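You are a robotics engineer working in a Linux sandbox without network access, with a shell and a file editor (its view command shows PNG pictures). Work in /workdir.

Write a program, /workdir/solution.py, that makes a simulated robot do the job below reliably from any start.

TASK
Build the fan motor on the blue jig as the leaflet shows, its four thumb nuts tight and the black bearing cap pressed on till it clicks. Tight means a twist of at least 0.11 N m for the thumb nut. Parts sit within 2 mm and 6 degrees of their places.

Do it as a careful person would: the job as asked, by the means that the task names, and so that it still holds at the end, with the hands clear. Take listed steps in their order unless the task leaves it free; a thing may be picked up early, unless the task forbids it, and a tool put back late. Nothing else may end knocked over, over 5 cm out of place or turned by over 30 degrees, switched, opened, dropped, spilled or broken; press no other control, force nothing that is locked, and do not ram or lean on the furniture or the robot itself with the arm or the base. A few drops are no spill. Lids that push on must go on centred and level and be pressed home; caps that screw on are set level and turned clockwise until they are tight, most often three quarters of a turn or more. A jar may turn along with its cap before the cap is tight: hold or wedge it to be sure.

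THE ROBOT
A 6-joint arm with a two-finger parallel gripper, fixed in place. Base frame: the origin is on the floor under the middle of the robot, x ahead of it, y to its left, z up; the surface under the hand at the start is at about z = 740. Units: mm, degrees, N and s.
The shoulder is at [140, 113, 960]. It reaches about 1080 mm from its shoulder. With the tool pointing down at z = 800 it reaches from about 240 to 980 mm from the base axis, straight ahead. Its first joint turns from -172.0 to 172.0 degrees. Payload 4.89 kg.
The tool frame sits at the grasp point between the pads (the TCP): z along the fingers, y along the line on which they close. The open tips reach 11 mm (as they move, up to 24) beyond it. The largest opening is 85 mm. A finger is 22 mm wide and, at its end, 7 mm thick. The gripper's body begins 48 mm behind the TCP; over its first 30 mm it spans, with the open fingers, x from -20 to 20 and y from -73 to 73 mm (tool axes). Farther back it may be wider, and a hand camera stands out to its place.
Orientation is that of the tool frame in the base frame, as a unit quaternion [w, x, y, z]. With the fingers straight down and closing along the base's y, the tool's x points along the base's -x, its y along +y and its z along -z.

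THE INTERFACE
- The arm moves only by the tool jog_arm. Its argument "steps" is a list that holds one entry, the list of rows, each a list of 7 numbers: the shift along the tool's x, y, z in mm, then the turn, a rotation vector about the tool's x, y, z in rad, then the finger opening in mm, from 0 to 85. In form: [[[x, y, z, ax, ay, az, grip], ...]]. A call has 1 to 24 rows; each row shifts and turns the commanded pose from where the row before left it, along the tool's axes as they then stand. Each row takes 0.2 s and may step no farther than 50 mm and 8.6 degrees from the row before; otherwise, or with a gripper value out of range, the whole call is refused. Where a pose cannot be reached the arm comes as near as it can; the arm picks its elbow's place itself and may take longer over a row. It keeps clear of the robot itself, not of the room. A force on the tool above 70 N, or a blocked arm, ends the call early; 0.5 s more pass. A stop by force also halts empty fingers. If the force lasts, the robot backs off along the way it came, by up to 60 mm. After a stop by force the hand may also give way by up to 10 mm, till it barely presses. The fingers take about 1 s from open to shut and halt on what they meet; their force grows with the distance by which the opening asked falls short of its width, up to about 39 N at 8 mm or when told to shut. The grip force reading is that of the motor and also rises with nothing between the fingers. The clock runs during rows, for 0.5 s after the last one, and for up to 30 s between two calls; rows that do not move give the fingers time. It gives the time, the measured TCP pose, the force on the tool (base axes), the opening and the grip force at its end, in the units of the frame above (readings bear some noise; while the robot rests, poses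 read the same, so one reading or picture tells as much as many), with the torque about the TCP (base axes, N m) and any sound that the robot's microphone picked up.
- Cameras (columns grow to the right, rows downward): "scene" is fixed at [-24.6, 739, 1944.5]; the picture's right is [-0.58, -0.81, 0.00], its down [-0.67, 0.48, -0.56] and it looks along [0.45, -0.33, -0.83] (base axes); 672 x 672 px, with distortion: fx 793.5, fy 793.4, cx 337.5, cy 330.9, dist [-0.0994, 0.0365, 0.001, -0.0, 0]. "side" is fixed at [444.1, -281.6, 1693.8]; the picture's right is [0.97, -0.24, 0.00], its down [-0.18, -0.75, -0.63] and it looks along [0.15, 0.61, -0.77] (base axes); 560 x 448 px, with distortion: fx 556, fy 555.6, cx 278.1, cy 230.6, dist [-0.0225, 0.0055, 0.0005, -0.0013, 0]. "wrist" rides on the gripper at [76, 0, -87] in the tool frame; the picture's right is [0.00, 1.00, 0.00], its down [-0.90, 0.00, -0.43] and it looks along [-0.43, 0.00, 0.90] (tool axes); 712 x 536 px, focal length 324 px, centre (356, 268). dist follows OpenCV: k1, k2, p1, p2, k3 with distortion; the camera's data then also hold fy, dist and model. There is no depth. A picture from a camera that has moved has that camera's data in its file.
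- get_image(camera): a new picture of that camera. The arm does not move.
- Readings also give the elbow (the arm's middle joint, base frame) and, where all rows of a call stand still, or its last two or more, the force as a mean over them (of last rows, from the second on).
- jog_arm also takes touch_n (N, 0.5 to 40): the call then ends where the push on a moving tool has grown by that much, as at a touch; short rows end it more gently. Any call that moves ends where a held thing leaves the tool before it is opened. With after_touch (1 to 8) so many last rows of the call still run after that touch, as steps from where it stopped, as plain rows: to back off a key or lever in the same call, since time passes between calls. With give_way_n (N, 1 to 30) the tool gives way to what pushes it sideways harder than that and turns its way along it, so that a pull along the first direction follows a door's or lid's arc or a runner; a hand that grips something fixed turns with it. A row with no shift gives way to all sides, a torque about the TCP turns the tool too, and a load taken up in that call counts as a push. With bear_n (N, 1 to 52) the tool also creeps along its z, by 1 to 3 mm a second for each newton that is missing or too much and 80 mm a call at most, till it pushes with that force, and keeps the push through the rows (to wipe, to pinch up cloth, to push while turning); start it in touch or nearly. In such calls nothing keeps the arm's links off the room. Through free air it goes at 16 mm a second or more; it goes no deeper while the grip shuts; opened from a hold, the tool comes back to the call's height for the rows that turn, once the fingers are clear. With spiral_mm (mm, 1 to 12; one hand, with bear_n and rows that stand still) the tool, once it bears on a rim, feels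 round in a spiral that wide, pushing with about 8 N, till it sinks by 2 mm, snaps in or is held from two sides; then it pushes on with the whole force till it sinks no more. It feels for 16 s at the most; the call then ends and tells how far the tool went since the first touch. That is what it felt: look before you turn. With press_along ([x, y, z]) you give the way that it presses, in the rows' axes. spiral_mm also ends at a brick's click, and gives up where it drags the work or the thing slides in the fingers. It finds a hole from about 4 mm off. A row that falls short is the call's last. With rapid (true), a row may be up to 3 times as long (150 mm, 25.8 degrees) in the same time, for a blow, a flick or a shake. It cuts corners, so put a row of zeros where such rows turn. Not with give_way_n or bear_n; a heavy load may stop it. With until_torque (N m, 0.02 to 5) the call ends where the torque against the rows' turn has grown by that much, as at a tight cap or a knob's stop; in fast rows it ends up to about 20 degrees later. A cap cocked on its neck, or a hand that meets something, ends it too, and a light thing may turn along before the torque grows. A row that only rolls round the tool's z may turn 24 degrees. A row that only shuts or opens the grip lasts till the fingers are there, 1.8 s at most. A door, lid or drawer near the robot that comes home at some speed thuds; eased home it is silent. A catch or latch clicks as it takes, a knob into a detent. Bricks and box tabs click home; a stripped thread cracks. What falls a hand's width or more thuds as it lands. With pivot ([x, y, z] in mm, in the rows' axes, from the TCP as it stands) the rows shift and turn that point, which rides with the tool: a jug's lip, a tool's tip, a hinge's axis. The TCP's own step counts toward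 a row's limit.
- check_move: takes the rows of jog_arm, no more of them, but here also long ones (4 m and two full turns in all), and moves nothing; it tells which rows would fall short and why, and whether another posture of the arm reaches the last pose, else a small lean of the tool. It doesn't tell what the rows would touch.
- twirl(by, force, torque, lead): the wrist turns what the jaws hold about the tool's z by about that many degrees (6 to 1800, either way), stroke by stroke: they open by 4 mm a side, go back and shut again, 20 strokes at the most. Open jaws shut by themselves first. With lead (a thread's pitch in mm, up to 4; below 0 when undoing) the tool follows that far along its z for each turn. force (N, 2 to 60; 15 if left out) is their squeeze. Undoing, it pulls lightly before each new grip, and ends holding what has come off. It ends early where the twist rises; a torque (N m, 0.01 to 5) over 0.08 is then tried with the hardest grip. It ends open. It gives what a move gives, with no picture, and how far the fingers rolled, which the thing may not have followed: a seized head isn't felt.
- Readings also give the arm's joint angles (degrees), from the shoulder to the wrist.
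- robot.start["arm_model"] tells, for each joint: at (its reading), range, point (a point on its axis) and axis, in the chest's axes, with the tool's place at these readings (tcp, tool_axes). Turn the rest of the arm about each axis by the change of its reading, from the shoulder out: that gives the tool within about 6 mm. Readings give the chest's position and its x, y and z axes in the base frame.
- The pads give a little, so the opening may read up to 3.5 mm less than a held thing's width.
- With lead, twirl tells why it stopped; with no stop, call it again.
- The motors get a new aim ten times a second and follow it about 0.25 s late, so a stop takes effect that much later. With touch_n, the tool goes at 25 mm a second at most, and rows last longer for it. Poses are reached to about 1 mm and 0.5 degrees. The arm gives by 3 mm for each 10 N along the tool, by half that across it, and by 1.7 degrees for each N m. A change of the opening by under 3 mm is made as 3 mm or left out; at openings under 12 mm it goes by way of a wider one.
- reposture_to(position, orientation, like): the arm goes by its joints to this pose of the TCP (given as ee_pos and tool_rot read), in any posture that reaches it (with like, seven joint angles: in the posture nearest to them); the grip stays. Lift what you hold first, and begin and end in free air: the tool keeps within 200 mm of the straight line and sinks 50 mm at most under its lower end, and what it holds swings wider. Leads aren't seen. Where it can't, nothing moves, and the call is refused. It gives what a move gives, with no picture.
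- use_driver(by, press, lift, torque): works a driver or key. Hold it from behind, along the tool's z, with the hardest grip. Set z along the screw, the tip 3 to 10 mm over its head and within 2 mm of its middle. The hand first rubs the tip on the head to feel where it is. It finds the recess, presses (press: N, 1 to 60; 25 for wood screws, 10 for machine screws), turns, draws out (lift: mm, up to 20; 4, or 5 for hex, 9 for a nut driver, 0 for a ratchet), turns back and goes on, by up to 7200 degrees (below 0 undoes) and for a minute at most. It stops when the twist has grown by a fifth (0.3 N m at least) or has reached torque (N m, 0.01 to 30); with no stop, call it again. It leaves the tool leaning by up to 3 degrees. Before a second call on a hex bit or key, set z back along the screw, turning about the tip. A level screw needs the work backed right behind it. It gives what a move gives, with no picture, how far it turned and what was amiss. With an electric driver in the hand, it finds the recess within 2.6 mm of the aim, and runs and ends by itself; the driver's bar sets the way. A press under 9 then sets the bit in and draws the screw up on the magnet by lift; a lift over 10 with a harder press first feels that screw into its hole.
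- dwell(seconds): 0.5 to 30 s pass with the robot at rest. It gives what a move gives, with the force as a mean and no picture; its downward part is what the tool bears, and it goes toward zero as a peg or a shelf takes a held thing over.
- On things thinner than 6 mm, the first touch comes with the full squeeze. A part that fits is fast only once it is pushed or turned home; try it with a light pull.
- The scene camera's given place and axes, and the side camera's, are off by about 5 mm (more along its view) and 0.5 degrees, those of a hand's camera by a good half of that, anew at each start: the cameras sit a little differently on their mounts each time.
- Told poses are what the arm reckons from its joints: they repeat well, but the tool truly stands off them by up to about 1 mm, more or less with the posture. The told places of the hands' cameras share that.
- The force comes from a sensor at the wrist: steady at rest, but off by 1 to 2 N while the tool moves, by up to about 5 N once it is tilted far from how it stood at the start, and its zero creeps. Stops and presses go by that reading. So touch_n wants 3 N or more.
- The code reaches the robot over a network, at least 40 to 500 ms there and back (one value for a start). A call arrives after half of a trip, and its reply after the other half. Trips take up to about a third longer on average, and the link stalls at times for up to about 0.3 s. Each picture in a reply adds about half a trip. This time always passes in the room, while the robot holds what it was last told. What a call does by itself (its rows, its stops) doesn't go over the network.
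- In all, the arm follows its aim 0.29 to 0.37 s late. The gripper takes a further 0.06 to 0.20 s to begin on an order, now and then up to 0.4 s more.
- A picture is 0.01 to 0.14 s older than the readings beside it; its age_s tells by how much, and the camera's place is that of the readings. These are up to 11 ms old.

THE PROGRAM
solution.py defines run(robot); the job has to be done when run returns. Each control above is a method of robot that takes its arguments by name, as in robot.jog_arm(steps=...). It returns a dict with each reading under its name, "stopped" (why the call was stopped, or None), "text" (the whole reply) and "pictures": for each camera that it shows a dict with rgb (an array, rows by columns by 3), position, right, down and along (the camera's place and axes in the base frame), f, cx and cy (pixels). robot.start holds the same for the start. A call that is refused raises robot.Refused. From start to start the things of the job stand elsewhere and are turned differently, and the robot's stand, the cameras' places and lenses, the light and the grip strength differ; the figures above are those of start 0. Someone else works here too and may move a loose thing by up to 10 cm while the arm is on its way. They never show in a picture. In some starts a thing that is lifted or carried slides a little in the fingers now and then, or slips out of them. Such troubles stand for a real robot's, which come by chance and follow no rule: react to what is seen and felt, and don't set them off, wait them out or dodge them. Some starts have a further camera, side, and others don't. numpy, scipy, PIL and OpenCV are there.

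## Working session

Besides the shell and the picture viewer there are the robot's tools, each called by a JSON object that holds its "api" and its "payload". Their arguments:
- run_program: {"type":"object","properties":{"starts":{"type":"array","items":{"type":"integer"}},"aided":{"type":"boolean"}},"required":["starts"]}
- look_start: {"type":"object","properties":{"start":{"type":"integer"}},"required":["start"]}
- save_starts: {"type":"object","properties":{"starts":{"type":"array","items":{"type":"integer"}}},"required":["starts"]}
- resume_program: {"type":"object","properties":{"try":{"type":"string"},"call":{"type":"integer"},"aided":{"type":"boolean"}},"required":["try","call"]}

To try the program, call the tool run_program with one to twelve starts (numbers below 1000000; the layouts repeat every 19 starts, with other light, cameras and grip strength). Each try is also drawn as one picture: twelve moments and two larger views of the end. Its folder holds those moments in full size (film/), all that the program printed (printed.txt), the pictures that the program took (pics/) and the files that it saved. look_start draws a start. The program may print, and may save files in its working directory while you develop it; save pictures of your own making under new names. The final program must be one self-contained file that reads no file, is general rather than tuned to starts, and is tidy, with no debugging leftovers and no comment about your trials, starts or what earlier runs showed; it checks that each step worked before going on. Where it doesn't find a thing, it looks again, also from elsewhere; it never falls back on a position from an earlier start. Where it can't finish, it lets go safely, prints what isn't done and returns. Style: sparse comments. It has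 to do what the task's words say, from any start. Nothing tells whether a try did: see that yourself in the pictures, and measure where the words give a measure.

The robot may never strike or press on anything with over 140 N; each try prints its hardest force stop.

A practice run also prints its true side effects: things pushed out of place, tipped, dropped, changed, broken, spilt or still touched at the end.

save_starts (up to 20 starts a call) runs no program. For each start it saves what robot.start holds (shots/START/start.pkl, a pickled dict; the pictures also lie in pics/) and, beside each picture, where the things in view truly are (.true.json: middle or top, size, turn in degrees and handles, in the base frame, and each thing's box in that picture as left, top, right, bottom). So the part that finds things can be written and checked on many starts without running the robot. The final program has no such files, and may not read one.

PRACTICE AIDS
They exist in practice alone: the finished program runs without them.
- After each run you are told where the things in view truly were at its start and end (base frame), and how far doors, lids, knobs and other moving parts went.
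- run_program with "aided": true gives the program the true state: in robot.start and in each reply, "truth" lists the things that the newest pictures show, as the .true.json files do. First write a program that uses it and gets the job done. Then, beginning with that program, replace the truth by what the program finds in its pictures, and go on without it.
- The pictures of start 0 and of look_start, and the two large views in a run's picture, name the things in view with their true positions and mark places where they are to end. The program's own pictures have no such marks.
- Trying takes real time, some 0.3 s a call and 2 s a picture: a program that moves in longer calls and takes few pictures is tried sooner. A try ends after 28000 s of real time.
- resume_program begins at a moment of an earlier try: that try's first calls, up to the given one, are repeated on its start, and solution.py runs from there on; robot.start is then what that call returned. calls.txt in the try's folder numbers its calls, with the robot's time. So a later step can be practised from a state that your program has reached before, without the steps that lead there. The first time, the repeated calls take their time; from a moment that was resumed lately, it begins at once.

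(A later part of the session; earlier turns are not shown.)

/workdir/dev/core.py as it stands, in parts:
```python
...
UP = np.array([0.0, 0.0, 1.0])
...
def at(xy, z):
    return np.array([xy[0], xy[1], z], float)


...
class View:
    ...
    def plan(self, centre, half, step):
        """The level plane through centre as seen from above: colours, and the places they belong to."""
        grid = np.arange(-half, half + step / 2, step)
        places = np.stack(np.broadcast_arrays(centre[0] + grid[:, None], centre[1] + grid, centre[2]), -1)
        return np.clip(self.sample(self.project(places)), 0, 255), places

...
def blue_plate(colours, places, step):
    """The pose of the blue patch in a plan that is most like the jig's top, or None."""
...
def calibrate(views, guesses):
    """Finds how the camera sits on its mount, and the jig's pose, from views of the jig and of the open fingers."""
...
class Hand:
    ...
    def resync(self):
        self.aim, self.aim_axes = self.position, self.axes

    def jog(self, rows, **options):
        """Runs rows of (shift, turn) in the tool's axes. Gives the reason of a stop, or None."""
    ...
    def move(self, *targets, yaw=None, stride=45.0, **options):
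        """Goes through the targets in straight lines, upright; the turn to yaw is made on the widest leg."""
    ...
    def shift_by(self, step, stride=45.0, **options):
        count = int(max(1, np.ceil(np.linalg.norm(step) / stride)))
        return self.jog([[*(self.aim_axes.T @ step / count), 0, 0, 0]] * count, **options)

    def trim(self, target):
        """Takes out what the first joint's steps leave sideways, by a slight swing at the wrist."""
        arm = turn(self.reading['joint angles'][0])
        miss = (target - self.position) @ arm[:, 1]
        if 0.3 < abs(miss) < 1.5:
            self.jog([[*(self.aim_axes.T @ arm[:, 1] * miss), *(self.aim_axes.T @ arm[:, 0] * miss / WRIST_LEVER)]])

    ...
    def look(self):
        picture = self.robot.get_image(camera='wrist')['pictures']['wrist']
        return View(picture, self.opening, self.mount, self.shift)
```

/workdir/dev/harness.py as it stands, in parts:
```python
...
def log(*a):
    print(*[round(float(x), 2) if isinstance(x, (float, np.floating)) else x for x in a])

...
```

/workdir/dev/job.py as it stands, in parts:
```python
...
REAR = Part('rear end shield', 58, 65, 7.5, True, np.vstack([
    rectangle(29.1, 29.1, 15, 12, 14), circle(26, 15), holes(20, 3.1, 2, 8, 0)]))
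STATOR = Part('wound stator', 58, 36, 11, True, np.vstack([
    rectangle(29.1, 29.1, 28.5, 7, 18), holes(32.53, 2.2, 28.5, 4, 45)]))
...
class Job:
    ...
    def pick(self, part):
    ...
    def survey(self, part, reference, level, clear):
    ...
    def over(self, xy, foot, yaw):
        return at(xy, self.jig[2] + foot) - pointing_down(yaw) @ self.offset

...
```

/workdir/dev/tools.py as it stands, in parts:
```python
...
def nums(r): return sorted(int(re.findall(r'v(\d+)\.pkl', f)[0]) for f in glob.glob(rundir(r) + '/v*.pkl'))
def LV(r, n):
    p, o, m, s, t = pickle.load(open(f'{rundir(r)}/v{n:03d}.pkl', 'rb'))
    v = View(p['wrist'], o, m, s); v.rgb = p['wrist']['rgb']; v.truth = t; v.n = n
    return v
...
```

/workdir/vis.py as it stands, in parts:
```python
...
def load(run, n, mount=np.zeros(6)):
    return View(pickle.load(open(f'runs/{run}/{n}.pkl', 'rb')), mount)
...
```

```bash
cd /workdir && ls && cat mk.sh && cat dev/core.py
```

```text
cam.py
dev
lib.py
m.png
m004.npy
m2.png
mk.sh
pics
runs
shots
solution.py
start0
t1.py
t2.py
t3.py
vis.py
#!/bin/bash
# usage: mk.sh RESUME STOP [extra.py]
cd /workdir
{ cat dev/core.py dev/job.py dev/harness.py; echo "RESUME = $1"; echo "STOP = $2"; if [ -n "$3" ]; then cat $3; else echo "def EXTRA(job): pass"; fi; } > solution.py
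python3 -c "import ast;ast.parse(open('solution.py').read())"
"""Builds the fan motor on the blue jig, following the leaflet's twelve steps."""
from collections import namedtuple

import cv2
import numpy as np
from scipy.optimize import least_squares
from scipy.spatial.transform import Rotation

# The hand camera's nominal place and axes in the tool frame.
MOUNT = np.array([76.25, 0.0, -86.5])
MOUNT_AXES = np.array([[0, 1, 0], [-0.90274, 0, -0.43019], [-0.43019, 0, 0.90274]])
UP = np.array([0.0, 0.0, 1.0])
WRIST_LEVER = 242.0

JIG_HALF = (54.8, 74.7)
JIG_HEIGHT = 17.7
TRAY_FLOOR = 4.0
STUD = 23.0
STUD_TOP = 65.0
SHAFT_TOP = 111.0


class Trouble(Exception):
    pass


# ---------------------------------------------------------------- geometry

def turn(degrees):
    c, s = np.cos(np.radians(degrees)), np.sin(np.radians(degrees))
    return np.array([[c, -s, 0], [s, c, 0], [0, 0, 1]])


def pointing_down(yaw):
    return turn(yaw) @ np.diag([-1.0, 1.0, -1.0])


def yaw_of(axes):
    return float(np.degrees(np.arctan2(-axes[0, 1], axes[1, 1])))


def wrap(angle, period):
    return (angle + period / 2) % period - period / 2


def at(xy, z):
    return np.array([xy[0], xy[1], z], float)


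def tip_reach(opening):
    return float(np.interp(opening, [0, 15, 25, 40, 60, 72, 85], [24, 24.4, 24, 22.6, 18.9, 15.7, 11]))


# A curve is an array of rows (point, tangent).

def circle(radius, z, centre=(0, 0), count=48):
    a = np.arange(count) * 2 * np.pi / count
    return np.column_stack([centre[0] + radius * np.cos(a), centre[1] + radius * np.sin(a), np.full(count, z),
                            -np.sin(a), np.cos(a), np.zeros(count)])


def line(a, b, count):
    along = np.subtract(b, a) / np.linalg.norm(np.subtract(b, a))
    return np.hstack([np.linspace(a, b, count), np.tile(along, (count, 1))])


def rectangle(a, b, z, corner, count=20):
    return np.vstack([line((a, corner - b, z), (a, b - corner, z), count),
                      line((a - corner, b, z), (corner - a, b, z), count),
                      line((-a, b - corner, z), (-a, corner - b, z), count),
                      line((corner - a, -b, z), (a - corner, -b, z), count)])


def holes(pitch_radius, radius, z, number, first):
    return np.vstack([circle(radius, z, turn(first + 360 * i / number)[:2, 0] * pitch_radius, 10)
                      for i in range(number)])


def moved(curve, axes, origin):
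    return np.hstack([curve[:, :3] @ axes.T + origin, curve[:, 3:] @ axes.T])


def placed(curve, pose):
    return moved(curve, turn(pose[3]), pose[:3])


# ---------------------------------------------------------------- pictures

class View:
    """A picture of the hand camera, with the tool's pose and the camera's corrected pose."""

    def __init__(self, picture, opening, mount, shift):
        self.image = cv2.GaussianBlur(picture['rgb'].astype(np.float32), (0, 0), 0.6)
        self.focal = picture['f']
        self.centre = np.array([picture['cx'], picture['cy']]) - 0.5
        self.opening = opening
        u, _, vt = np.linalg.svd(np.array([picture['right'], picture['down'], picture['along']], float))
        self.tool_axes = (u @ vt).T @ MOUNT_AXES
        self.tool = np.array(picture['position'], float) - self.tool_axes @ MOUNT - shift
        self.remount(mount)

    def remount(self, mount):
        self.eye = self.tool + self.tool_axes @ (MOUNT + mount[:3])
        self.axes = MOUNT_AXES @ Rotation.from_rotvec(mount[3:]).as_matrix().T @ self.tool_axes.T

    def project(self, points):
        q = (points - self.eye) @ self.axes.T
        return q[..., :2] / np.maximum(q[..., 2:], 1.0) * self.focal + self.centre

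    def sample(self, pixels):
        pixels = pixels.astype(np.float32)
        return cv2.remap(self.image, pixels[..., 0], pixels[..., 1], cv2.INTER_CUBIC)

    def shows(self, points):
        """Which points lie in the picture and aren't behind the fingers."""
        pixels = self.project(points)
        inside = ((pixels > 4) & (pixels < np.array(self.image.shape[1::-1]) - 5)).all(-1)
        eye = (self.eye - self.tool) @ self.tool_axes
        ray = (points - self.tool) @ self.tool_axes - eye
        gap, tip = self.opening / 2, tip_reach(self.opening)
        for x, depth in ((11, tip - 2), (0, tip + 1), (-11, tip - 8)):
            share = (x - eye[0]) / np.minimum(ray[..., 0], -1e-6)
            y, z = np.abs(eye[1] + share * ray[..., 1]), eye[2] + share * ray[..., 2]
            finger = (y > gap - 0.5) & (y < gap + 13) & (z < depth)
            links = ((y > gap - 0.5) & (z < tip - 36)) | (z < -42)
            inside &= ~((finger | links) & (share < 1))
        return inside

    def plan(self, centre, half, step):
        """The level plane through centre as seen from above: colours, and the places they belong to."""
        grid = np.arange(-half, half + step / 2, step)
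        places = np.stack(np.broadcast_arrays(centre[0] + grid[:, None], centre[1] + grid, centre[2]), -1)
        return np.clip(self.sample(self.project(places)), 0, 255), places

    def edges(self, curve, reach, masked=True):
        """The strongest edge across each point of a curve: pixels, normals, weights."""
        pixels = self.project(curve[:, :3])
        along = self.project(curve[:, :3] + 0.1 * curve[:, 3:]) - pixels
        along /= np.linalg.norm(along, axis=1, keepdims=True) + 1e-9
        normal = np.column_stack([-along[:, 1], along[:, 0]])
        offsets = np.arange(-reach - 1, reach + 1.01, 0.25)
        across = pixels[:, None] + offsets[:, None] * normal[:, None]
        profile = sum(self.sample(across + k * along[:, None]) for k in (-1, 0, 1)) / 3
        slope = np.linalg.norm(profile[:, 4:] - profile[:, :-4], axis=2)
        best = np.clip(slope.argmax(1), 2, slope.shape[1] - 3)
        a, b, c = (slope[np.arange(len(curve)), best + k] for k in (-2, 0, 2))
        offset = offsets[best + 2] + np.clip(0.25 * (a - c) / np.minimum(a - 2 * b + c, -1e-6), -0.5, 0.5)
        weight = ((b > a) & (b > c) & (b > 3)) * np.minimum(b / 12, 1)
        if masked:
            weight = weight * self.shows(curve[:, :3])
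        return pixels + offset[:, None] * normal, normal, weight

    def misfit(self, curve, edges):
        pixels, normal, _ = edges
        return ((self.project(curve[:, :3]) - pixels) * normal).sum(1)


def fit(views, curve_of, guess, reaches=(5, 3, 2, 1.5)):
    """Fits curve_of(parameters) to the views' edges. Gives the parameters and the share of the curve found."""
    values = np.array(guess, float)
    for reach in reaches:
        found = [view.edges(curve_of(values), reach) for view in views]
        start = values.copy()

        def residuals(trial):
            curve = curve_of(trial)
            return np.concatenate([e[2] * v.misfit(curve, e) for v, e in zip(views, found)] + [0.05 * (trial - start)])

        values = least_squares(residuals, values, loss='cauchy', f_scale=max(0.4, reach / 4), max_nfev=20).x
    curve = curve_of(values)
    good = sum(((np.abs(v.misfit(curve, e)) < 0.9) & (e[2] > 0)).sum() for v, e in zip(views, found))
    seen = sum(v.shows(curve[:, :3]).sum() for v in views)
    return values, good / max(seen, len(curve) * len(views) / 3)


def fit_pose(views, curve, pose, free, reaches=(5, 3, 2, 1.5)):
    """Fits the entries free of a level pose (x, y, z, yaw)."""
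    def pose_of(values):
        full = np.array(pose, float)
        full[free] = values
        return full

    values, share = fit(views, lambda v: placed(curve, pose_of(v)), np.array(pose, float)[free], reaches)
    return pose_of(values), share


def blueness(rgb):
    return (rgb[..., 2] - rgb[..., 0]) / (rgb.sum(-1) + 30)


def blue_plate(colours, places, step):
    """The pose of the blue patch in a plan that is most like the jig's top, or None."""
    mask = ((blueness(colours) > 0.09) & (colours[..., 2] > colours[..., 1])).astype(np.uint8)
    mask = cv2.morphologyEx(mask, cv2.MORPH_OPEN, np.ones((3, 3), np.uint8))
    best, least = None, 45.0
    for contour in cv2.findContours(mask, cv2.RETR_EXTERNAL, cv2.CHAIN_APPROX_NONE)[0]:
        box = cv2.boxPoints(cv2.minAreaRect(contour))[:, ::-1] * step + places[0, 0, :2]
        short, long = sorted((box[1] - box[0], box[2] - box[1]), key=np.linalg.norm)
        error = abs(np.linalg.norm(short) - 2 * JIG_HALF[0]) + abs(np.linalg.norm(long) - 2 * JIG_HALF[1])
        if error < least and cv2.contourArea(contour) * step ** 2 > 10000:
            least = error
            best = np.array([*box.mean(0), places[0, 0, 2], wrap(np.degrees(np.arctan2(short[1], short[0])), 180)])
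    return best


def jig_in_fixed_camera(picture, z):
    grid = np.arange(-900, 900, 3.0)
    places = np.stack(np.broadcast_arrays(grid[grid > -450, None] + 600, grid + 150, z), -1)
    axes = np.array([picture['right'], picture['down'], picture['along']], float)
    q = (places - picture['position']) @ axes.T
    q = q[..., :2] / np.maximum(q[..., 2:], 1.0)
    r2 = np.minimum((q ** 2).sum(-1, keepdims=True), 1.0)
    k1, k2 = picture.get('dist', (0, 0))[:2]
    pixels = (q * (1 + k1 * r2 + k2 * r2 ** 2) * picture['f'] + [picture['cx'], picture['cy']]).astype(np.float32)
    colours = cv2.remap(picture['rgb'].astype(np.float32), pixels[..., 0], pixels[..., 1], cv2.INTER_LINEAR)
    return blue_plate(colours, places, 3.0)


JIG_OUTLINE = rectangle(*JIG_HALF, -0.8, 5, 30)


def pad_outline(opening):
    """The light flanks of the two finger pads, in the tool frame."""
    gap, back = opening / 2, tip_reach(opening) - 37.4
    return np.vstack([line((11, side * (gap + y), back + 2), (11, side * (gap + y), back + 22), 14)
                      for side in (-1, 1) for y in (1.3, 6.6)]
                     + [line((11, side * (gap + 2.6), back), (11, side * (gap + 5.3), back), 6) for side in (-1, 1)])


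def calibrate(views, guesses):
    """Finds how the camera sits on its mount, and the jig's pose, from views of the jig and of the open fingers."""
    found = [view.edges(placed(JIG_OUTLINE, fit_pose([view], JIG_OUTLINE, guess, [0, 1, 2, 3], (8, 5, 3))[0]), 3)
             for view, guess in zip(views, guesses)]
    values = np.concatenate([np.zeros(6), np.mean(guesses, 0)])
    pads = pad_outline(views[0].opening)
    pads_in = [moved(pads, view.tool_axes, view.tool) for view in views]
    found_pads = []

    def residuals(trial):
        curve = placed(JIG_OUTLINE, trial[6:])
        out = [trial[:6] * [0.02, 0.02, 0.02, 10, 10, 10]]
        for view in views:
            view.remount(trial[:6])
        out += [e[2] * v.misfit(curve, e) for v, e in zip(views, found)]
        out += [0.5 * e[2] * v.misfit(c, e) for v, c, e in zip(views, pads_in, found_pads)]
        return np.concatenate(out)

    def solve(start):
        result = least_squares(residuals, start, loss='cauchy', f_scale=0.5, x_scale='jac').x
        residuals(result)
        return result

    def lowered(depth):
        return values + depth * (np.eye(10)[2] - np.eye(10)[8])

    def pad_score(depth):
        residuals(lowered(depth))
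        edges = [v.edges(c, 2, False) for v, c in zip(views, pads_in)]
        return sum((e[2] * np.exp(-v.misfit(c, e) ** 2)).sum() for v, c, e in zip(views, pads_in, edges))

    values = solve(values)
    # The camera's height on the hand shows only in the fingers.
    values = lowered(max(np.arange(-12, 12.1, 0.5), key=pad_score))
    residuals(values)
    for reach in (3, 2):
        found = [view.edges(placed(JIG_OUTLINE, values[6:]), reach) for view in views]
        found_pads = [view.edges(curve, reach, False) for view, curve in zip(views, pads_in)]
        values = solve(values)
    share = fit_pose(views, JIG_OUTLINE, values[6:], [0, 1], (1.5,))[1]
    return values[:6], values[6:], share


# ---------------------------------------------------------------- the arm

class Hand:
    """Moves the arm. The joints go in steps of about 1 mm at the tool, so the commanded pose is kept track of."""

    def __init__(self, robot):
        self.robot = robot
        self.reading = robot.start
        self.grip = 85.0
        self.mount = np.zeros(6)
        self.shift = np.zeros(3)
        self.resync()

    @property
    def position(self):
        return np.array(self.reading['ee_pos'], float)

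    @property
    def axes(self):
        w, x, y, z = self.reading['tool_rot']
        return Rotation.from_quat([x, y, z, w]).as_matrix()

    @property
    def yaw(self):
        return yaw_of(self.aim_axes)

    @property
    def opening(self):
        return self.reading['gripper_width']

    @property
    def force(self):
        return np.array(self.reading['force'], float)

    def resync(self):
        self.aim, self.aim_axes = self.position, self.axes

    def jog(self, rows, **options):
        """Runs rows of (shift, turn) in the tool's axes. Gives the reason of a stop, or None."""
        for first in range(0, len(rows), 24):
            batch = np.array(rows[first:first + 24], float)
            self.reading = self.robot.jog_arm(steps=[[[*row, self.grip] for row in batch.tolist()]], **options)
            for row in batch:
                self.aim = self.aim + self.aim_axes @ row[:3]
                self.aim_axes = self.aim_axes @ Rotation.from_rotvec(row[3:]).as_matrix()
            if self.reading['stopped']:
                self.aim[2] = self.position[2]
            error = self.position - self.aim
            twist = Rotation.from_matrix(self.aim_axes.T @ self.axes).as_rotvec()
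            if np.linalg.norm(error) > 6 or np.linalg.norm(twist) > 0.03:
                self.resync()
            elif not options and np.linalg.norm(self.force[:2]) < 2.5 and self.force[2] < 2:
                trust = min(0.4, np.abs(batch[:, :3]).sum() / 400)
                self.aim += trust * error
                self.aim_axes = self.aim_axes @ Rotation.from_rotvec(0.5 * trust * twist).as_matrix()
            if self.reading['stopped']:
                break
        return self.reading['stopped']

    def move(self, *targets, yaw=None, stride=45.0, **options):
        """Goes through the targets in straight lines, upright; the turn to yaw is made on the widest leg."""
        axes, heading = self.aim_axes, self.yaw
        legs = np.diff([self.aim, *targets], axis=0)
        widest = np.argmax(np.linalg.norm(legs[:, :2], axis=1))
        rows = []
        for i, leg in enumerate(legs):
            swing = yaw - heading if yaw is not None and i == widest else 0.0
            count = int(max(1, np.ceil(np.linalg.norm(leg) / stride), np.ceil(abs(swing) / 7.5)))
            for _ in range(count):
                heading += swing / count
                twist = Rotation.from_matrix(axes.T @ pointing_down(heading)).as_rotvec()
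                twist *= min(1, 0.148 / (np.linalg.norm(twist) + 1e-9))
                rows.append([*(axes.T @ leg / count), *twist])
                axes = axes @ Rotation.from_rotvec(twist).as_matrix()
        return self.jog(rows, **options)

    def shift_by(self, step, stride=45.0, **options):
        count = int(max(1, np.ceil(np.linalg.norm(step) / stride)))
        return self.jog([[*(self.aim_axes.T @ step / count), 0, 0, 0]] * count, **options)

    def trim(self, target):
        """Takes out what the first joint's steps leave sideways, by a slight swing at the wrist."""
        arm = turn(self.reading['joint angles'][0])
        miss = (target - self.position) @ arm[:, 1]
        if 0.3 < abs(miss) < 1.5:
            self.jog([[*(self.aim_axes.T @ arm[:, 1] * miss), *(self.aim_axes.T @ arm[:, 0] * miss / WRIST_LEVER)]])

        self.grip = float(np.clip(opening, 0, 85))
        self.jog([[0] * 6] * 2)

    def look(self):
        picture = self.robot.get_image(camera='wrist')['pictures']['wrist']
        return View(picture, self.opening, self.mount, self.shift)
```

```bash
cd /workdir && cat dev/job.py && cat dev/harness.py && cat dev/tools.py dev/cl.py dev/x1.py dev/x2.py
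```

```text
# ---------------------------------------------------------------- the parts

# width and height; how far above its foot the finger tips hold it; the edges that show from above
Part = namedtuple('Part', 'name width height hold square outline')
REAR = Part('rear end shield', 58, 65, 7.5, True, np.vstack([
    rectangle(29.1, 29.1, 15, 12, 14), circle(26, 15), holes(20, 3.1, 2, 8, 0)]))
STATOR = Part('wound stator', 58, 36, 11, True, np.vstack([
    rectangle(29.1, 29.1, 28.5, 7, 18), holes(32.53, 2.2, 28.5, 4, 45)]))
FRONT = Part('front end shield', 58, 21, 7, True, np.vstack([
    rectangle(29.1, 29.1, 15, 7, 14), holes(32.53, 2.1, 15, 4, 45), holes(20, 3.1, 15, 8, 0), circle(4.3, 15, count=16)]))
ROTOR = Part('rotor', 8, 108, 62, False, circle(17.3, 37.6))
FELT = Part('felt oil ring', 22, 12, 6.5, False, np.vstack([circle(11, 11.7), circle(7.3, 11.3, count=24)]))
BUSH = Part('bronze bush', 18, 18, 12, False, circle(9, 17.6))
SLEEVE = Part('spacer sleeve', 15, 10, 2.5, False, np.vstack([circle(7.5, 9.7), circle(4, 9.5, count=24)]))
NUT = Part('thumb nut', 18, 14, 7, False, np.vstack([circle(9.25, 13.7), circle(2, 13.7, count=16)]))
CAP = Part('bearing cap', 32, 21, 8, False, np.vstack([circle(16.1, 20.3), circle(4.4, 20.5, count=24)]))


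class Job:
    def __init__(self, robot):
        self.robot = robot
        self.hand = Hand(robot)

    @property
    def travel(self):
        return self.jig[2] + 145

    def go(self, target, yaw, stride=45.0):
        """Up, across at the travel height, and down."""
        hand = self.hand
        high = max(self.travel, target[2])
        path = [at(hand.aim, high)] if hand.position[2] < self.travel - 3 else []
        path += [at(target, high)] + ([target] if target[2] < high else [])
        return hand.move(*path, yaw=yaw, stride=stride)

    def look_down(self, place, z, yaw=0.0, slant=0.0):
        self.go(at(place + turn(yaw)[:2, 0] * (MOUNT[0] - slant), z), yaw)
        return self.hand.look()

    def find_jig(self):
        hand = self.hand
        guess = jig_in_fixed_camera(self.robot.start['pictures']['scene'], 757.0)
        views, guesses, shifts = [], [], []
        for yaw, height, eye in ((0, 190, (-45, 0)), (-100, 80, (20, 45)), (0, 70, (-40, 55)), (0, 70, (-40, -55)),
                                 (100, 80, (20, -45))):
            place = guess[:2] + turn(guess[3])[:2, :2] @ eye + turn(yaw)[:2, 0] * MOUNT[0]
            hand.move(at(place, guess[2] + height), yaw=yaw)
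            hand.jog([[0] * 6])
            views.append(hand.look())
            guess = blue_plate(*views[-1].plan(guess, 150, 1.0), 1.0)
            guesses.append(guess)
            shifts.append(views[-1].tool - hand.position)
        hand.mount, self.jig, share = calibrate(views, guesses)
        hand.shift = np.mean(shifts, 0)
        self.jig[:3] -= hand.shift
        self.motor = self.jig.copy()
        log('jig', self.jig, 'mount', hand.mount[:3], np.degrees(hand.mount[3:]), 'share', share, 'shift', hand.shift)

    def locate(self, part):
        rough = self.rough(part)
        top = part.outline[:, 2].max()
        above = self.look_down(rough[:2], self.travel + (35 if part is ROTOR else 0), slant=15)
        pose, share = fit_pose([above], part.outline, rough, [0, 1, 3] if part.square else [0, 1])
        log(part.name, 'above', pose, share)
        return pose, above

    def pick(self, part):
        hand = self.hand
        pose, above = self.locate(part)
        yaw = wrap(pose[3], 90) if part.square else 0.0
        hand.grip = part.width + 14
        self.go(at(pose, pose[2] + part.height + 32), yaw)
        near = hand.look()
        log('  near', *fit_pose([near], part.outline, pose, [0, 1, 3] if part.square else [0, 1]))
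        log('  both', *fit_pose([near, above], part.outline, pose, [0, 1, 2, 3] if part.square else [0, 1, 2]))
        target = at(pose, pose[2] + part.hold + tip_reach(part.width))
        hand.move(target, yaw=yaw, touch_n=6)
        hand.set_grip(20 if part is FELT else 0)
        view = hand.look()
        seen, share = fit_pose([view], part.outline, pose, [0, 1, 3] if part.square else [0, 1])
        self.offset = view.tool_axes.T @ (at(pose, pose[2]) - view.tool)
        self.offset[1] = 0
        self.held_yaw = wrap(seen[3] - yaw_of(view.tool_axes), 90) if part.square else 0.0
        log('  gripped', hand.opening, hand.reading['grasp_force'], hand.force, 'offset', self.offset, 'seen', view.tool_axes.T @ (seen[:3] - view.tool), self.held_yaw, share)
        self.seen_offset = view.tool_axes.T @ (seen[:3] - view.tool)
        hand.shift_by(25 * UP, stride=8)
        self.in_hand(part, hand.look())

    def in_hand(self, part, view):
        def curve(v):
            return moved(moved(part.outline, pointing_down(0) @ turn(self.held_yaw), at(v, self.offset[2])), view.tool_axes, view.tool)
        values, share = fit([view], curve, self.seen_offset[:2], (8, 5, 3, 2))
        log('  in hand', values - self.seen_offset[:2], share, self.hand.opening)

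    def survey(self, part, reference, level, clear):
        hand = self.hand
        z = max(self.travel, self.jig[2] + clear + 14 + self.offset[2])
        hand.move(at(hand.aim, z), at(self.motor[:2] + turn(self.motor[3])[:2, 0] * 70, z), yaw=self.motor[3], stride=35)
        view = hand.look()
        self.in_hand(part, view)
        if reference is not None:
            pose, share = fit_pose([view], reference.outline, [*self.motor[:2], self.jig[2] + level, self.motor[3]], [0, 1, 3])
            log('  motor', pose - self.jig, share)
            self.motor[[0, 1, 3]] = pose[[0, 1, 3]]
        return view

    def over(self, xy, foot, yaw):
        return at(xy, self.jig[2] + foot) - pointing_down(yaw) @ self.offset

    def lower(self, xy, entry, seat, yaw, touch=12):
        hand = self.hand
        target = self.over(xy, entry + 3, yaw)
        hand.move(at(target, hand.aim[2]), target, yaw=yaw, stride=25)
        log('  before trim', hand.position - target)
        hand.trim(target)
        log('  at entry', hand.position - target, hand.yaw - yaw)
        stop = hand.shift_by((seat - 2 - entry - 3) * UP, touch_n=touch)
        log('  lowered', hand.position - self.over(xy, seat, yaw), hand.force, hand.reading['wrist_torque'], (stop or '')[:50])

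    def release(self, part):
        hand = self.hand
        hand.set_grip(part.width + 6)
        hand.move(at(hand.aim, self.travel), stride=20)

    def fit_part(self, part, reference, level, entry, seat, clear):
        self.pick(part)
        view = self.survey(part, reference, level, clear)
        xy = self.motor[:2]
        if part is SLEEVE or part is FRONT or seat > 50:
            xy, share = fit_pose([view], circle(3.75, 0), [*xy, self.jig[2] + SHAFT_TOP - 1.3, 0], [0, 1], (8, 5, 3, 2))
            xy = xy[:2]
            log('  shaft', xy - self.motor[:2], share)
            self.lower(xy, SHAFT_TOP, SHAFT_TOP - 22, self.motor[3] - self.held_yaw)
            self.lower(self.motor[:2], entry, seat, self.motor[3] - self.held_yaw)
        else:
            self.lower(xy, entry, seat, self.motor[3] - self.held_yaw)
        self.hand.look()
        if part is CAP:
            log(self.hand.jog([[0, 0, 2, 0, 0, 0]] * 6, touch_n=30), self.hand.reading['text'])
        self.release(part)

    def nut(self, sx, sy):
        hand = self.hand
        self.pick(NUT)
        self.survey(NUT, FRONT, 42, 111)
        xy = self.motor[:2] + turn(self.motor[3])[:2, :2] @ [sx * STUD, sy * STUD]
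        yaw = self.motor[3] + (90 if sx * sy > 0 else 0)
        self.lower(xy, 65, 57, yaw, 6)
        hand.look()
        for by in (90, 180, 360, 720, 720, 720, 720):
            hand.reading = self.robot.twirl(by=by, force=15, torque=0.16, lead=0.7)
            log(by, hand.reading['text'].replace('\n', ' | '))
            hand.resync()
            v = hand.look()
            log('  nut z', fit_pose([v], NUT.outline, [*xy, self.jig[2] + 60, 0], [2], (12, 8, 5, 3, 2))[0][2] - self.jig[2])
            if hand.reading['stopped']:
                break
        hand.grip = 26
        hand.move(at(hand.aim, self.travel + 20), stride=20)

    def steps(self):
        return [self.find_jig,
                lambda: self.fit_part(REAR, None, 0, 7, 0, 10),
                lambda: self.fit_part(FELT, REAR, 0, 9, 3, 65),
                lambda: self.fit_part(BUSH, REAR, 0, 15, 3, 65),
                lambda: self.fit_part(STATOR, REAR, 0, 58, 13, 65),
                lambda: self.fit_part(ROTOR, STATOR, 13, 31, 3, 65),
                lambda: self.fit_part(SLEEVE, STATOR, 13, 60, 41, 111),
                lambda: self.fit_part(FRONT, STATOR, 13, 65, 42, 111),
                lambda: self.nut(1, -1), lambda: self.nut(-1, 1), lambda: self.nut(1, 1), lambda: self.nut(-1, -1),
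                lambda: self.fit_part(FELT, FRONT, 42, 63, 57, 111),
                lambda: self.fit_part(BUSH, FRONT, 42, 69, 57, 111),
                lambda: self.fit_part(CAP, FRONT, 42, 75, 57, 111)]


import pickle, os, traceback
np.set_printoptions(precision=2, suppress=True, linewidth=200)
def log(*a):
    print(*[round(float(x), 2) if isinstance(x, (float, np.floating)) else x for x in a])

class Counting:
    def __init__(self, robot, n=0):
        self._r = robot; self.n = n; self.start = robot.start; self.Refused = robot.Refused; self.truth = robot.start.get('truth'); self.pics = 0
    def __getattr__(self, k):
        f = getattr(self._r, k)
        def g(**kw):
            r = f(**kw); self.n += 1
            if r.get('truth') is not None: self.truth = r['truth']
            with open('calls.log', 'a') as o:
                s = {a: (np.array(b).round(2).tolist() if a == 'steps' else b) for a, b in kw.items()}
                o.write(f"#{self.n} {k} {s}\n   " + r['text'].replace('\n', ' | ') + '\n')
            if k == 'get_image':
                pickle.dump((r['pictures'], JOB.hand.opening, JOB.hand.mount, JOB.hand.shift, r.get('truth')), open(f'v{self.n:03d}.pkl', 'wb'))
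            return r
        return g

def rough(self, part):
    c = [t for t in self.things if t['name'] == part.name][-1]
    self.things.remove(c)
    return np.array([*c['centre'][:2], self.jig[2] - 13.7, wrap(c['yaw'], 90)])
Job.rough = rough

def run(robot):
    global JOB
    robot = Counting(robot)
    job = JOB = Job(robot)
    first = 0
    if RESUME:
        first, robot.n, js, hs = pickle.load(open(f'/workdir/runs/{RESUME[0]}/state{RESUME[1]}.pkl', 'rb'))
        job.__dict__.update(js); job.hand.__dict__.update(hs)
    else:
        job.things = list(robot.start.get('truth') or [])
    steps = job.steps()
    for i in range(first, len(steps) + 1):
        pickle.dump((i, robot.n, {k: v for k, v in job.__dict__.items() if k not in ('robot', 'hand')}, {k: v for k, v in job.hand.__dict__.items() if k not in ('robot',)}), open(f'state{i}.pkl', 'wb'))
        print(f'--- step {i} call {robot.n} t {job.hand.reading["t"]}')
        if i == len(steps) or i == STOP: break
        steps[i]()
    EXTRA(job)
import pickle, glob, re, sys, os
exec(open('/workdir/dev/core.py').read()); exec(open('/workdir/dev/job.py').read())
np.set_printoptions(precision=2, suppress=True, linewidth=200)
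def rundir(r): return glob.glob(f'/workdir/runs/{int(r):03d}_*')[0] if str(r).isdigit() else '/workdir/runs/' + r
def nums(r): return sorted(int(re.findall(r'v(\d+)\.pkl', f)[0]) for f in glob.glob(rundir(r) + '/v*.pkl'))
def LV(r, n):
    p, o, m, s, t = pickle.load(open(f'{rundir(r)}/v{n:03d}.pkl', 'rb'))
    v = View(p['wrist'], o, m, s); v.rgb = p['wrist']['rgb']; v.truth = t; v.n = n
    return v
def crop(v, centre=None, s=100, size=400, X=None, label=None, gamma=0.8):
    if centre is None: centre = v.tool + v.tool_axes @ [0, 0, 25]
    u = v.project(np.array(centre, float)[:3]).astype(int) if len(centre) > 2 else np.array(centre); k = size / (2 * s)
    u = np.clip(u, 0, [712, 536])
    im = cv2.copyMakeBorder(v.rgb[:, :, ::-1], 400, 400, 400, 400, 0)
    im = cv2.resize(im[u[1] + 400 - s:u[1] + 400 + s, u[0] + 400 - s:u[0] + 400 + s], (size, size), interpolation=cv2.INTER_CUBIC)
    im = (255 * (im / 255.) ** gamma).astype(np.uint8)
    if X is not None:
        for q, ok in zip(v.project(X[:, :3]), v.shows(X[:, :3])):
            q = (q - u + s + 0.5) * k - 0.5
            cv2.circle(im, (int(q[0] * 16), int(q[1] * 16)), 14, (255, 0, 255) if ok else (255, 255, 0), -1, cv2.LINE_AA, 4)
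    cv2.putText(im, str(v.n if label is None else label), (4, 16), 0, 0.55, (0, 255, 255), 1)
    return im
def sheet(ims, cols, name='/workdir/m.png'):
    ims = list(ims) + [np.zeros_like(ims[0])] * (-len(ims) % cols)
    cv2.imwrite(name, np.vstack([np.hstack(ims[i:i + cols]) for i in range(0, len(ims), cols)]))
import sys,re,glob,ast,numpy as np
r=glob.glob(f'/workdir/runs/{int(sys.argv[1]):03d}_*')[0]; a,b=int(sys.argv[2]),int(sys.argv[3])
L=open(r+'/calls.log').read().split('\n')
for i in range(0,len(L)-1,2):
    m=re.match(r'#(\d+) (\w+) (.*)',L[i]); n=int(m[1])
    if not a<=n<=b: continue
    kw=ast.literal_eval(m[3])
    if m[2]=='get_image': print(n,'pic'); continue
    if 'steps' in kw:
        s=np.array(kw.pop('steps'))[0]; d=f"{len(s)}r {s[:,:3].sum(0).round(1)} rz{np.degrees(s[:,5].sum()):.0f} g{s[-1,6]}"
    else: d=m[2]
    t=[x.strip() for x in L[i+1].split('|')]
    t=[x for x in t if not re.match('(chest|elbow|joint|tool_rot|mean force)',x)]
    print(n,d,kw or '',' '.join(t).replace('gripper_width','w').replace('grasp_force','gf').replace('wrist_torque','T').replace('the force on the tool changed by as much as was asked; the commanded pose now lies on the row\'s line, as far along as the tool got','TOUCH').replace(', ',','))
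def EXTRA(job):
    job.hand.grip = 85
    job.look_down(job.motor[:2], job.travel + 10)
    job.look_down(job.motor[:2], job.travel, 0, 76)
    job.look_down(job.motor[:2], job.travel, 90, 76)
def EXTRA(job):
    h = job.hand
    job.pick(STATOR)
    job.survey(STATOR, REAR, 0, 65)
    yaw = job.motor[3] - job.held_yaw
    for dx, dy, dw in ((0, 0, 0), (0.5, 0, 0), (-0.5, 0, 0), (0, 0.5, 0), (0, -0.5, 0), (0, 0, 0.7), (0, 0, -0.7), (0, 0, 0)):
        target = job.over(job.motor[:2] + [dx, dy], 60, yaw)
        h.move(at(target, h.aim[2]), target, yaw=yaw + dw); h.trim(target)
        e = h.position - job.over(job.motor[:2], 60, yaw)
        out = []
        for k in range(3):
            s = h.shift_by((job.over(job.motor[:2], 35, yaw)[2] - h.aim[2]) * UP, touch_n=(5, 12, 20)[k])
            out += [h.position - job.over(job.motor[:2], 0, yaw), h.force]
            if not s: break
        log(dx, dy, dw, e, '|', *out)
        h.shift_by((target[2] - h.aim[2]) * UP, stride=10)
        log('   up', h.force)
```

View /workdir/start0/pics/000_side.png

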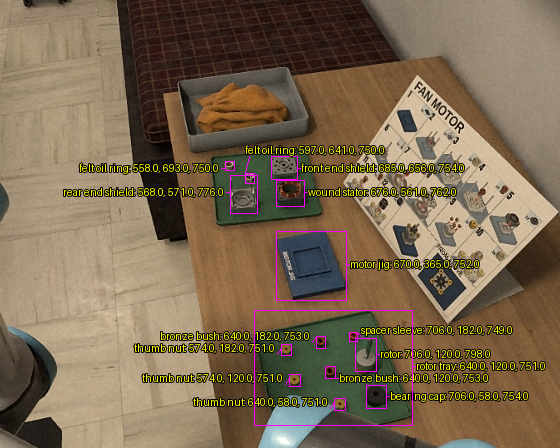

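```bash
cd /workdir && ls runs runs/008* && python3 - <<'E'
import json
t=json.load(open('/workdir/shots/0/pics/000_scene.true.json'))
print(json.dumps(t)[:3000])
E
ls shots/0/pics
```

```text
runs:
002_start0
003_start0
004_start0
005_start0
006_start0
007_start0
008_start0

runs/008_start0:
calls.log
calls.txt
film
film.png
pics
printed.txt
solution.py
state0.pkl
state1.pkl
state2.pkl
state3.pkl
state4.pkl
v003.pkl
v006.pkl
v009.pkl
v012.pkl
v015.pkl
v017.pkl
v019.pkl
v022.pkl
v024.pkl
v026.pkl
v029.pkl
v033.pkl
v035.pkl
v038.pkl
v040.pkl
v042.pkl
v046.pkl
v050.pkl
v052.pkl
v055.pkl
v057.pkl
v059.pkl
v063.pkl
v067.pkl
v069.pkl
v072.pkl
v074.pkl
v076.pkl
{"time_s": 0.0, "things": [{"name": "motor jig", "centre": [670.0, 365.0, 752.0], "size": [150.0, 110.0, 24.0], "yaw": -90.0, "tilt": 0, "foot_top_z": [740.0, 764.0], "box": [233, 299, 337, 384]}, {"name": "rear end shield", "centre": [568.0, 571.0, 776.0], "size": [58.0, 58.0, 65.0], "yaw": -95.0, "tilt": 0, "foot_top_z": [744.0, 809.0], "box": [190, 407, 238, 464]}, {"name": "wound stator", "centre": [676.0, 561.0, 762.0], "size": [58.0, 58.0, 36.0], "yaw": -95.0, "tilt": 0, "foot_top_z": [744.0, 780.0], "box": [165, 368, 209, 411]}, {"name": "rotor", "centre": [706.0, 120.0, 798.0], "size": [35.0, 35.0, 108.0], "yaw": -90.0, "tilt": 0, "foot_top_z": [744.0, 852.0], "box": [373, 230, 391, 268]}, {"name": "spacer sleeve", "centre": [706.0, 182.0, 749.0], "size": [15.0, 15.0, 10.0], "yaw": -90.0, "tilt": 0, "foot_top_z": [744.0, 754.0], "box": [352, 276, 359, 285]}, {"name": "front end shield", "centre": [685.0, 656.0, 754.0], "size": [58.0, 58.0, 21.0], "yaw": -95.0, "tilt": 0, "foot_top_z": [744.0, 765.0], "box": [115, 395, 158, 439]}, {"name": "felt oil ring", "centre": [558.0, 693.0, 750.0], "size": [22.0, 22.0, 12.0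], "yaw": -95.0, "tilt": 0, "foot_top_z": [744.0, 756.0], "box": [146, 478, 161, 494]}, {"name": "bronze bush", "centre": [640.0, 182.0, 753.0], "size": [18.0, 18.0, 18.0], "yaw": -90.0, "tilt": 0, "foot_top_z": [744.0, 762.0], "box": [372, 296, 381, 308]}, {"name": "felt oil ring", "centre": [597.0, 641.0, 750.0], "size": [22.0, 22.0, 12.0], "yaw": -95.0, "tilt": 0, "foot_top_z": [744.0, 756.0], "box": [163, 443, 177, 458]}, {"name": "bronze bush", "centre": [640.0, 120.0, 753.0], "size": [18.0, 18.0, 18.0], "yaw": -90.0, "tilt": 0, "foot_top_z": [744.0, 762.0], "box": [398, 280, 408, 293]}, {"name": "bearing cap", "centre": [706.0, 58.0, 754.0], "size": [32.0, 32.0, 21.0], "yaw": -90.0, "tilt": 0, "foot_top_z": [744.0, 765.0], "box": [399, 240, 416, 260]}, {"name": "thumb nut", "centre": [574.0, 182.0, 751.0], "size": [19.0, 18.0, 14.0], "yaw": -90.0, "tilt": 0, "foot_top_z": [744.0, 758.0], "box": [393, 321, 404, 333]}, {"name": "thumb nut", "centre": [574.0, 120.0, 751.0], "size": [19.0, 18.0, 14.0], "yaw": -90.0, "tilt": 0, "foot_top_z": [744.0, 758.0], "box": [420, 305, 430, 316]}, {"name": "thumb nut", "centre": [574.0, 58.0, 751.0], "size": [19.0, 18.0, 14.0], "yaw": -90.0, "tilt": 0, "foot_top_z": [744.0, 758.0], "box": [446, 290, 456, 301]}, {"name": "thumb nut", "centre": [640.0, 58.0, 751.0], "size": [19.0, 18.0, 14.0], "yaw": -90.0, "tilt": 0, "foot_top_z": [744.0, 758.0], "box": [423, 267, 433, 277]}, {"name": "rotor tray", "centre": [640.0, 120.0, 751.0], "size": [220.0, 240.0, 22.0], "yaw": -90.0, "tilt": 0, "foot_top_z": [740.0, 762.0], "box": [321, 225, 486, 361]}]}
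000_scene.json
000_scene.png
000_scene.true.json
000_side.json
000_side.png
000_side.true.json
000_wrist.json
000_wrist.png
000_wrist.true.json
```

```bash
cd /workdir && python3 - <<'E'
s=open('dev/core.py').read()
s=s.replace("""        out = [trial[:6] * [0.02, 0.02, 0.02, 10, 10, 10]]
""","""        out = [trial[:6] * [0.02, 0.02, 0.02 if found_pads else 5, 10, 10, 10]]
""")
s=s.replace("np.arange(-12, 12.1, 0.5)","np.arange(-15, 15.1, 0.5)")
open('dev/core.py','w').write(s)
E
cat > t4.py <<'E'
exec(open('dev/tools.py').read())
for r in (6,7,8):
    ns=nums(r)[:5]
    vs=[LV(r,n) for n in ns]
    g=np.array([670,365,757,0.]); gs=[]
    for v in vs:
        g=blue_plate(*v.plan(g,150,1.0),1.0); gs.append(g)
    m,j,s=calibrate(vs,gs)
    print(r,ns,m[:3],np.degrees(m[3:]),j,s)
E
python3 t4.py
```

```text
6 [4, 7, 10, 13, 15] [-3.45  0.94  6.53] [0.21 0.07 0.35] [669.13 364.79 757.7   -0.15] 0.9073083778966132
7 [4, 7, 10, 13, 15] [-3.51  1.01  6.53] [0.24 0.11 0.36] [669.21 364.73 757.51  -0.13] 0.9554367201426025
8 [3, 6, 9, 12, 15] [-3.42  0.6   6.59] [0.14 0.04 0.19] [669.25 364.79 757.59   0.  ] 0.9312080536912751
```

```bash
cd /workdir && cat > dev/x2.py <<'E'
def EXTRA(job):
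    h = job.hand
    job.pick(STATOR)
    job.survey(STATOR, REAR, 0, 65)
    yaw = job.motor[3] - job.held_yaw
    for dx, dy, dw in ((0, 0, 0), (1, 0, 0), (-1, 0, 0), (0, 1, 0), (0, -1, 0), (0, 0, 1), (0, 0, -1), (1.2, 1.2, 0.5), (0, 0, 0)):
        target = job.over(job.motor[:2] + [dx, dy], 60, yaw)
        h.move(at(target, h.aim[2]), target, yaw=yaw + dw); h.trim(target)
        e = h.position - job.over(job.motor[:2], 60, yaw)
        s = h.shift_by((job.over(job.motor[:2], 35, yaw)[2] - h.aim[2]) * UP, touch_n=5)
        out = [h.position - job.over(job.motor[:2], 0, yaw), h.force, h.reading['wrist_torque']]
        log(dx, dy, dw, e, '|', *out)
        if s:
            h.jog([[0] * 6] * 3, bear_n=8, spiral_mm=2.5)
            log('    spiral', h.position - job.over(job.motor[:2], 0, yaw), h.force, h.reading['wrist_torque'], h.reading['t'], h.reading['stopped'], h.reading['text'].split('\n')[-1])
            h.resync()
        h.shift_by((target[2] - h.aim[2]) * UP, stride=10)
        log('   up', h.force)
        h.look()
E
./mk.sh None 4 dev/x2.py
```

```text
(no output)
```

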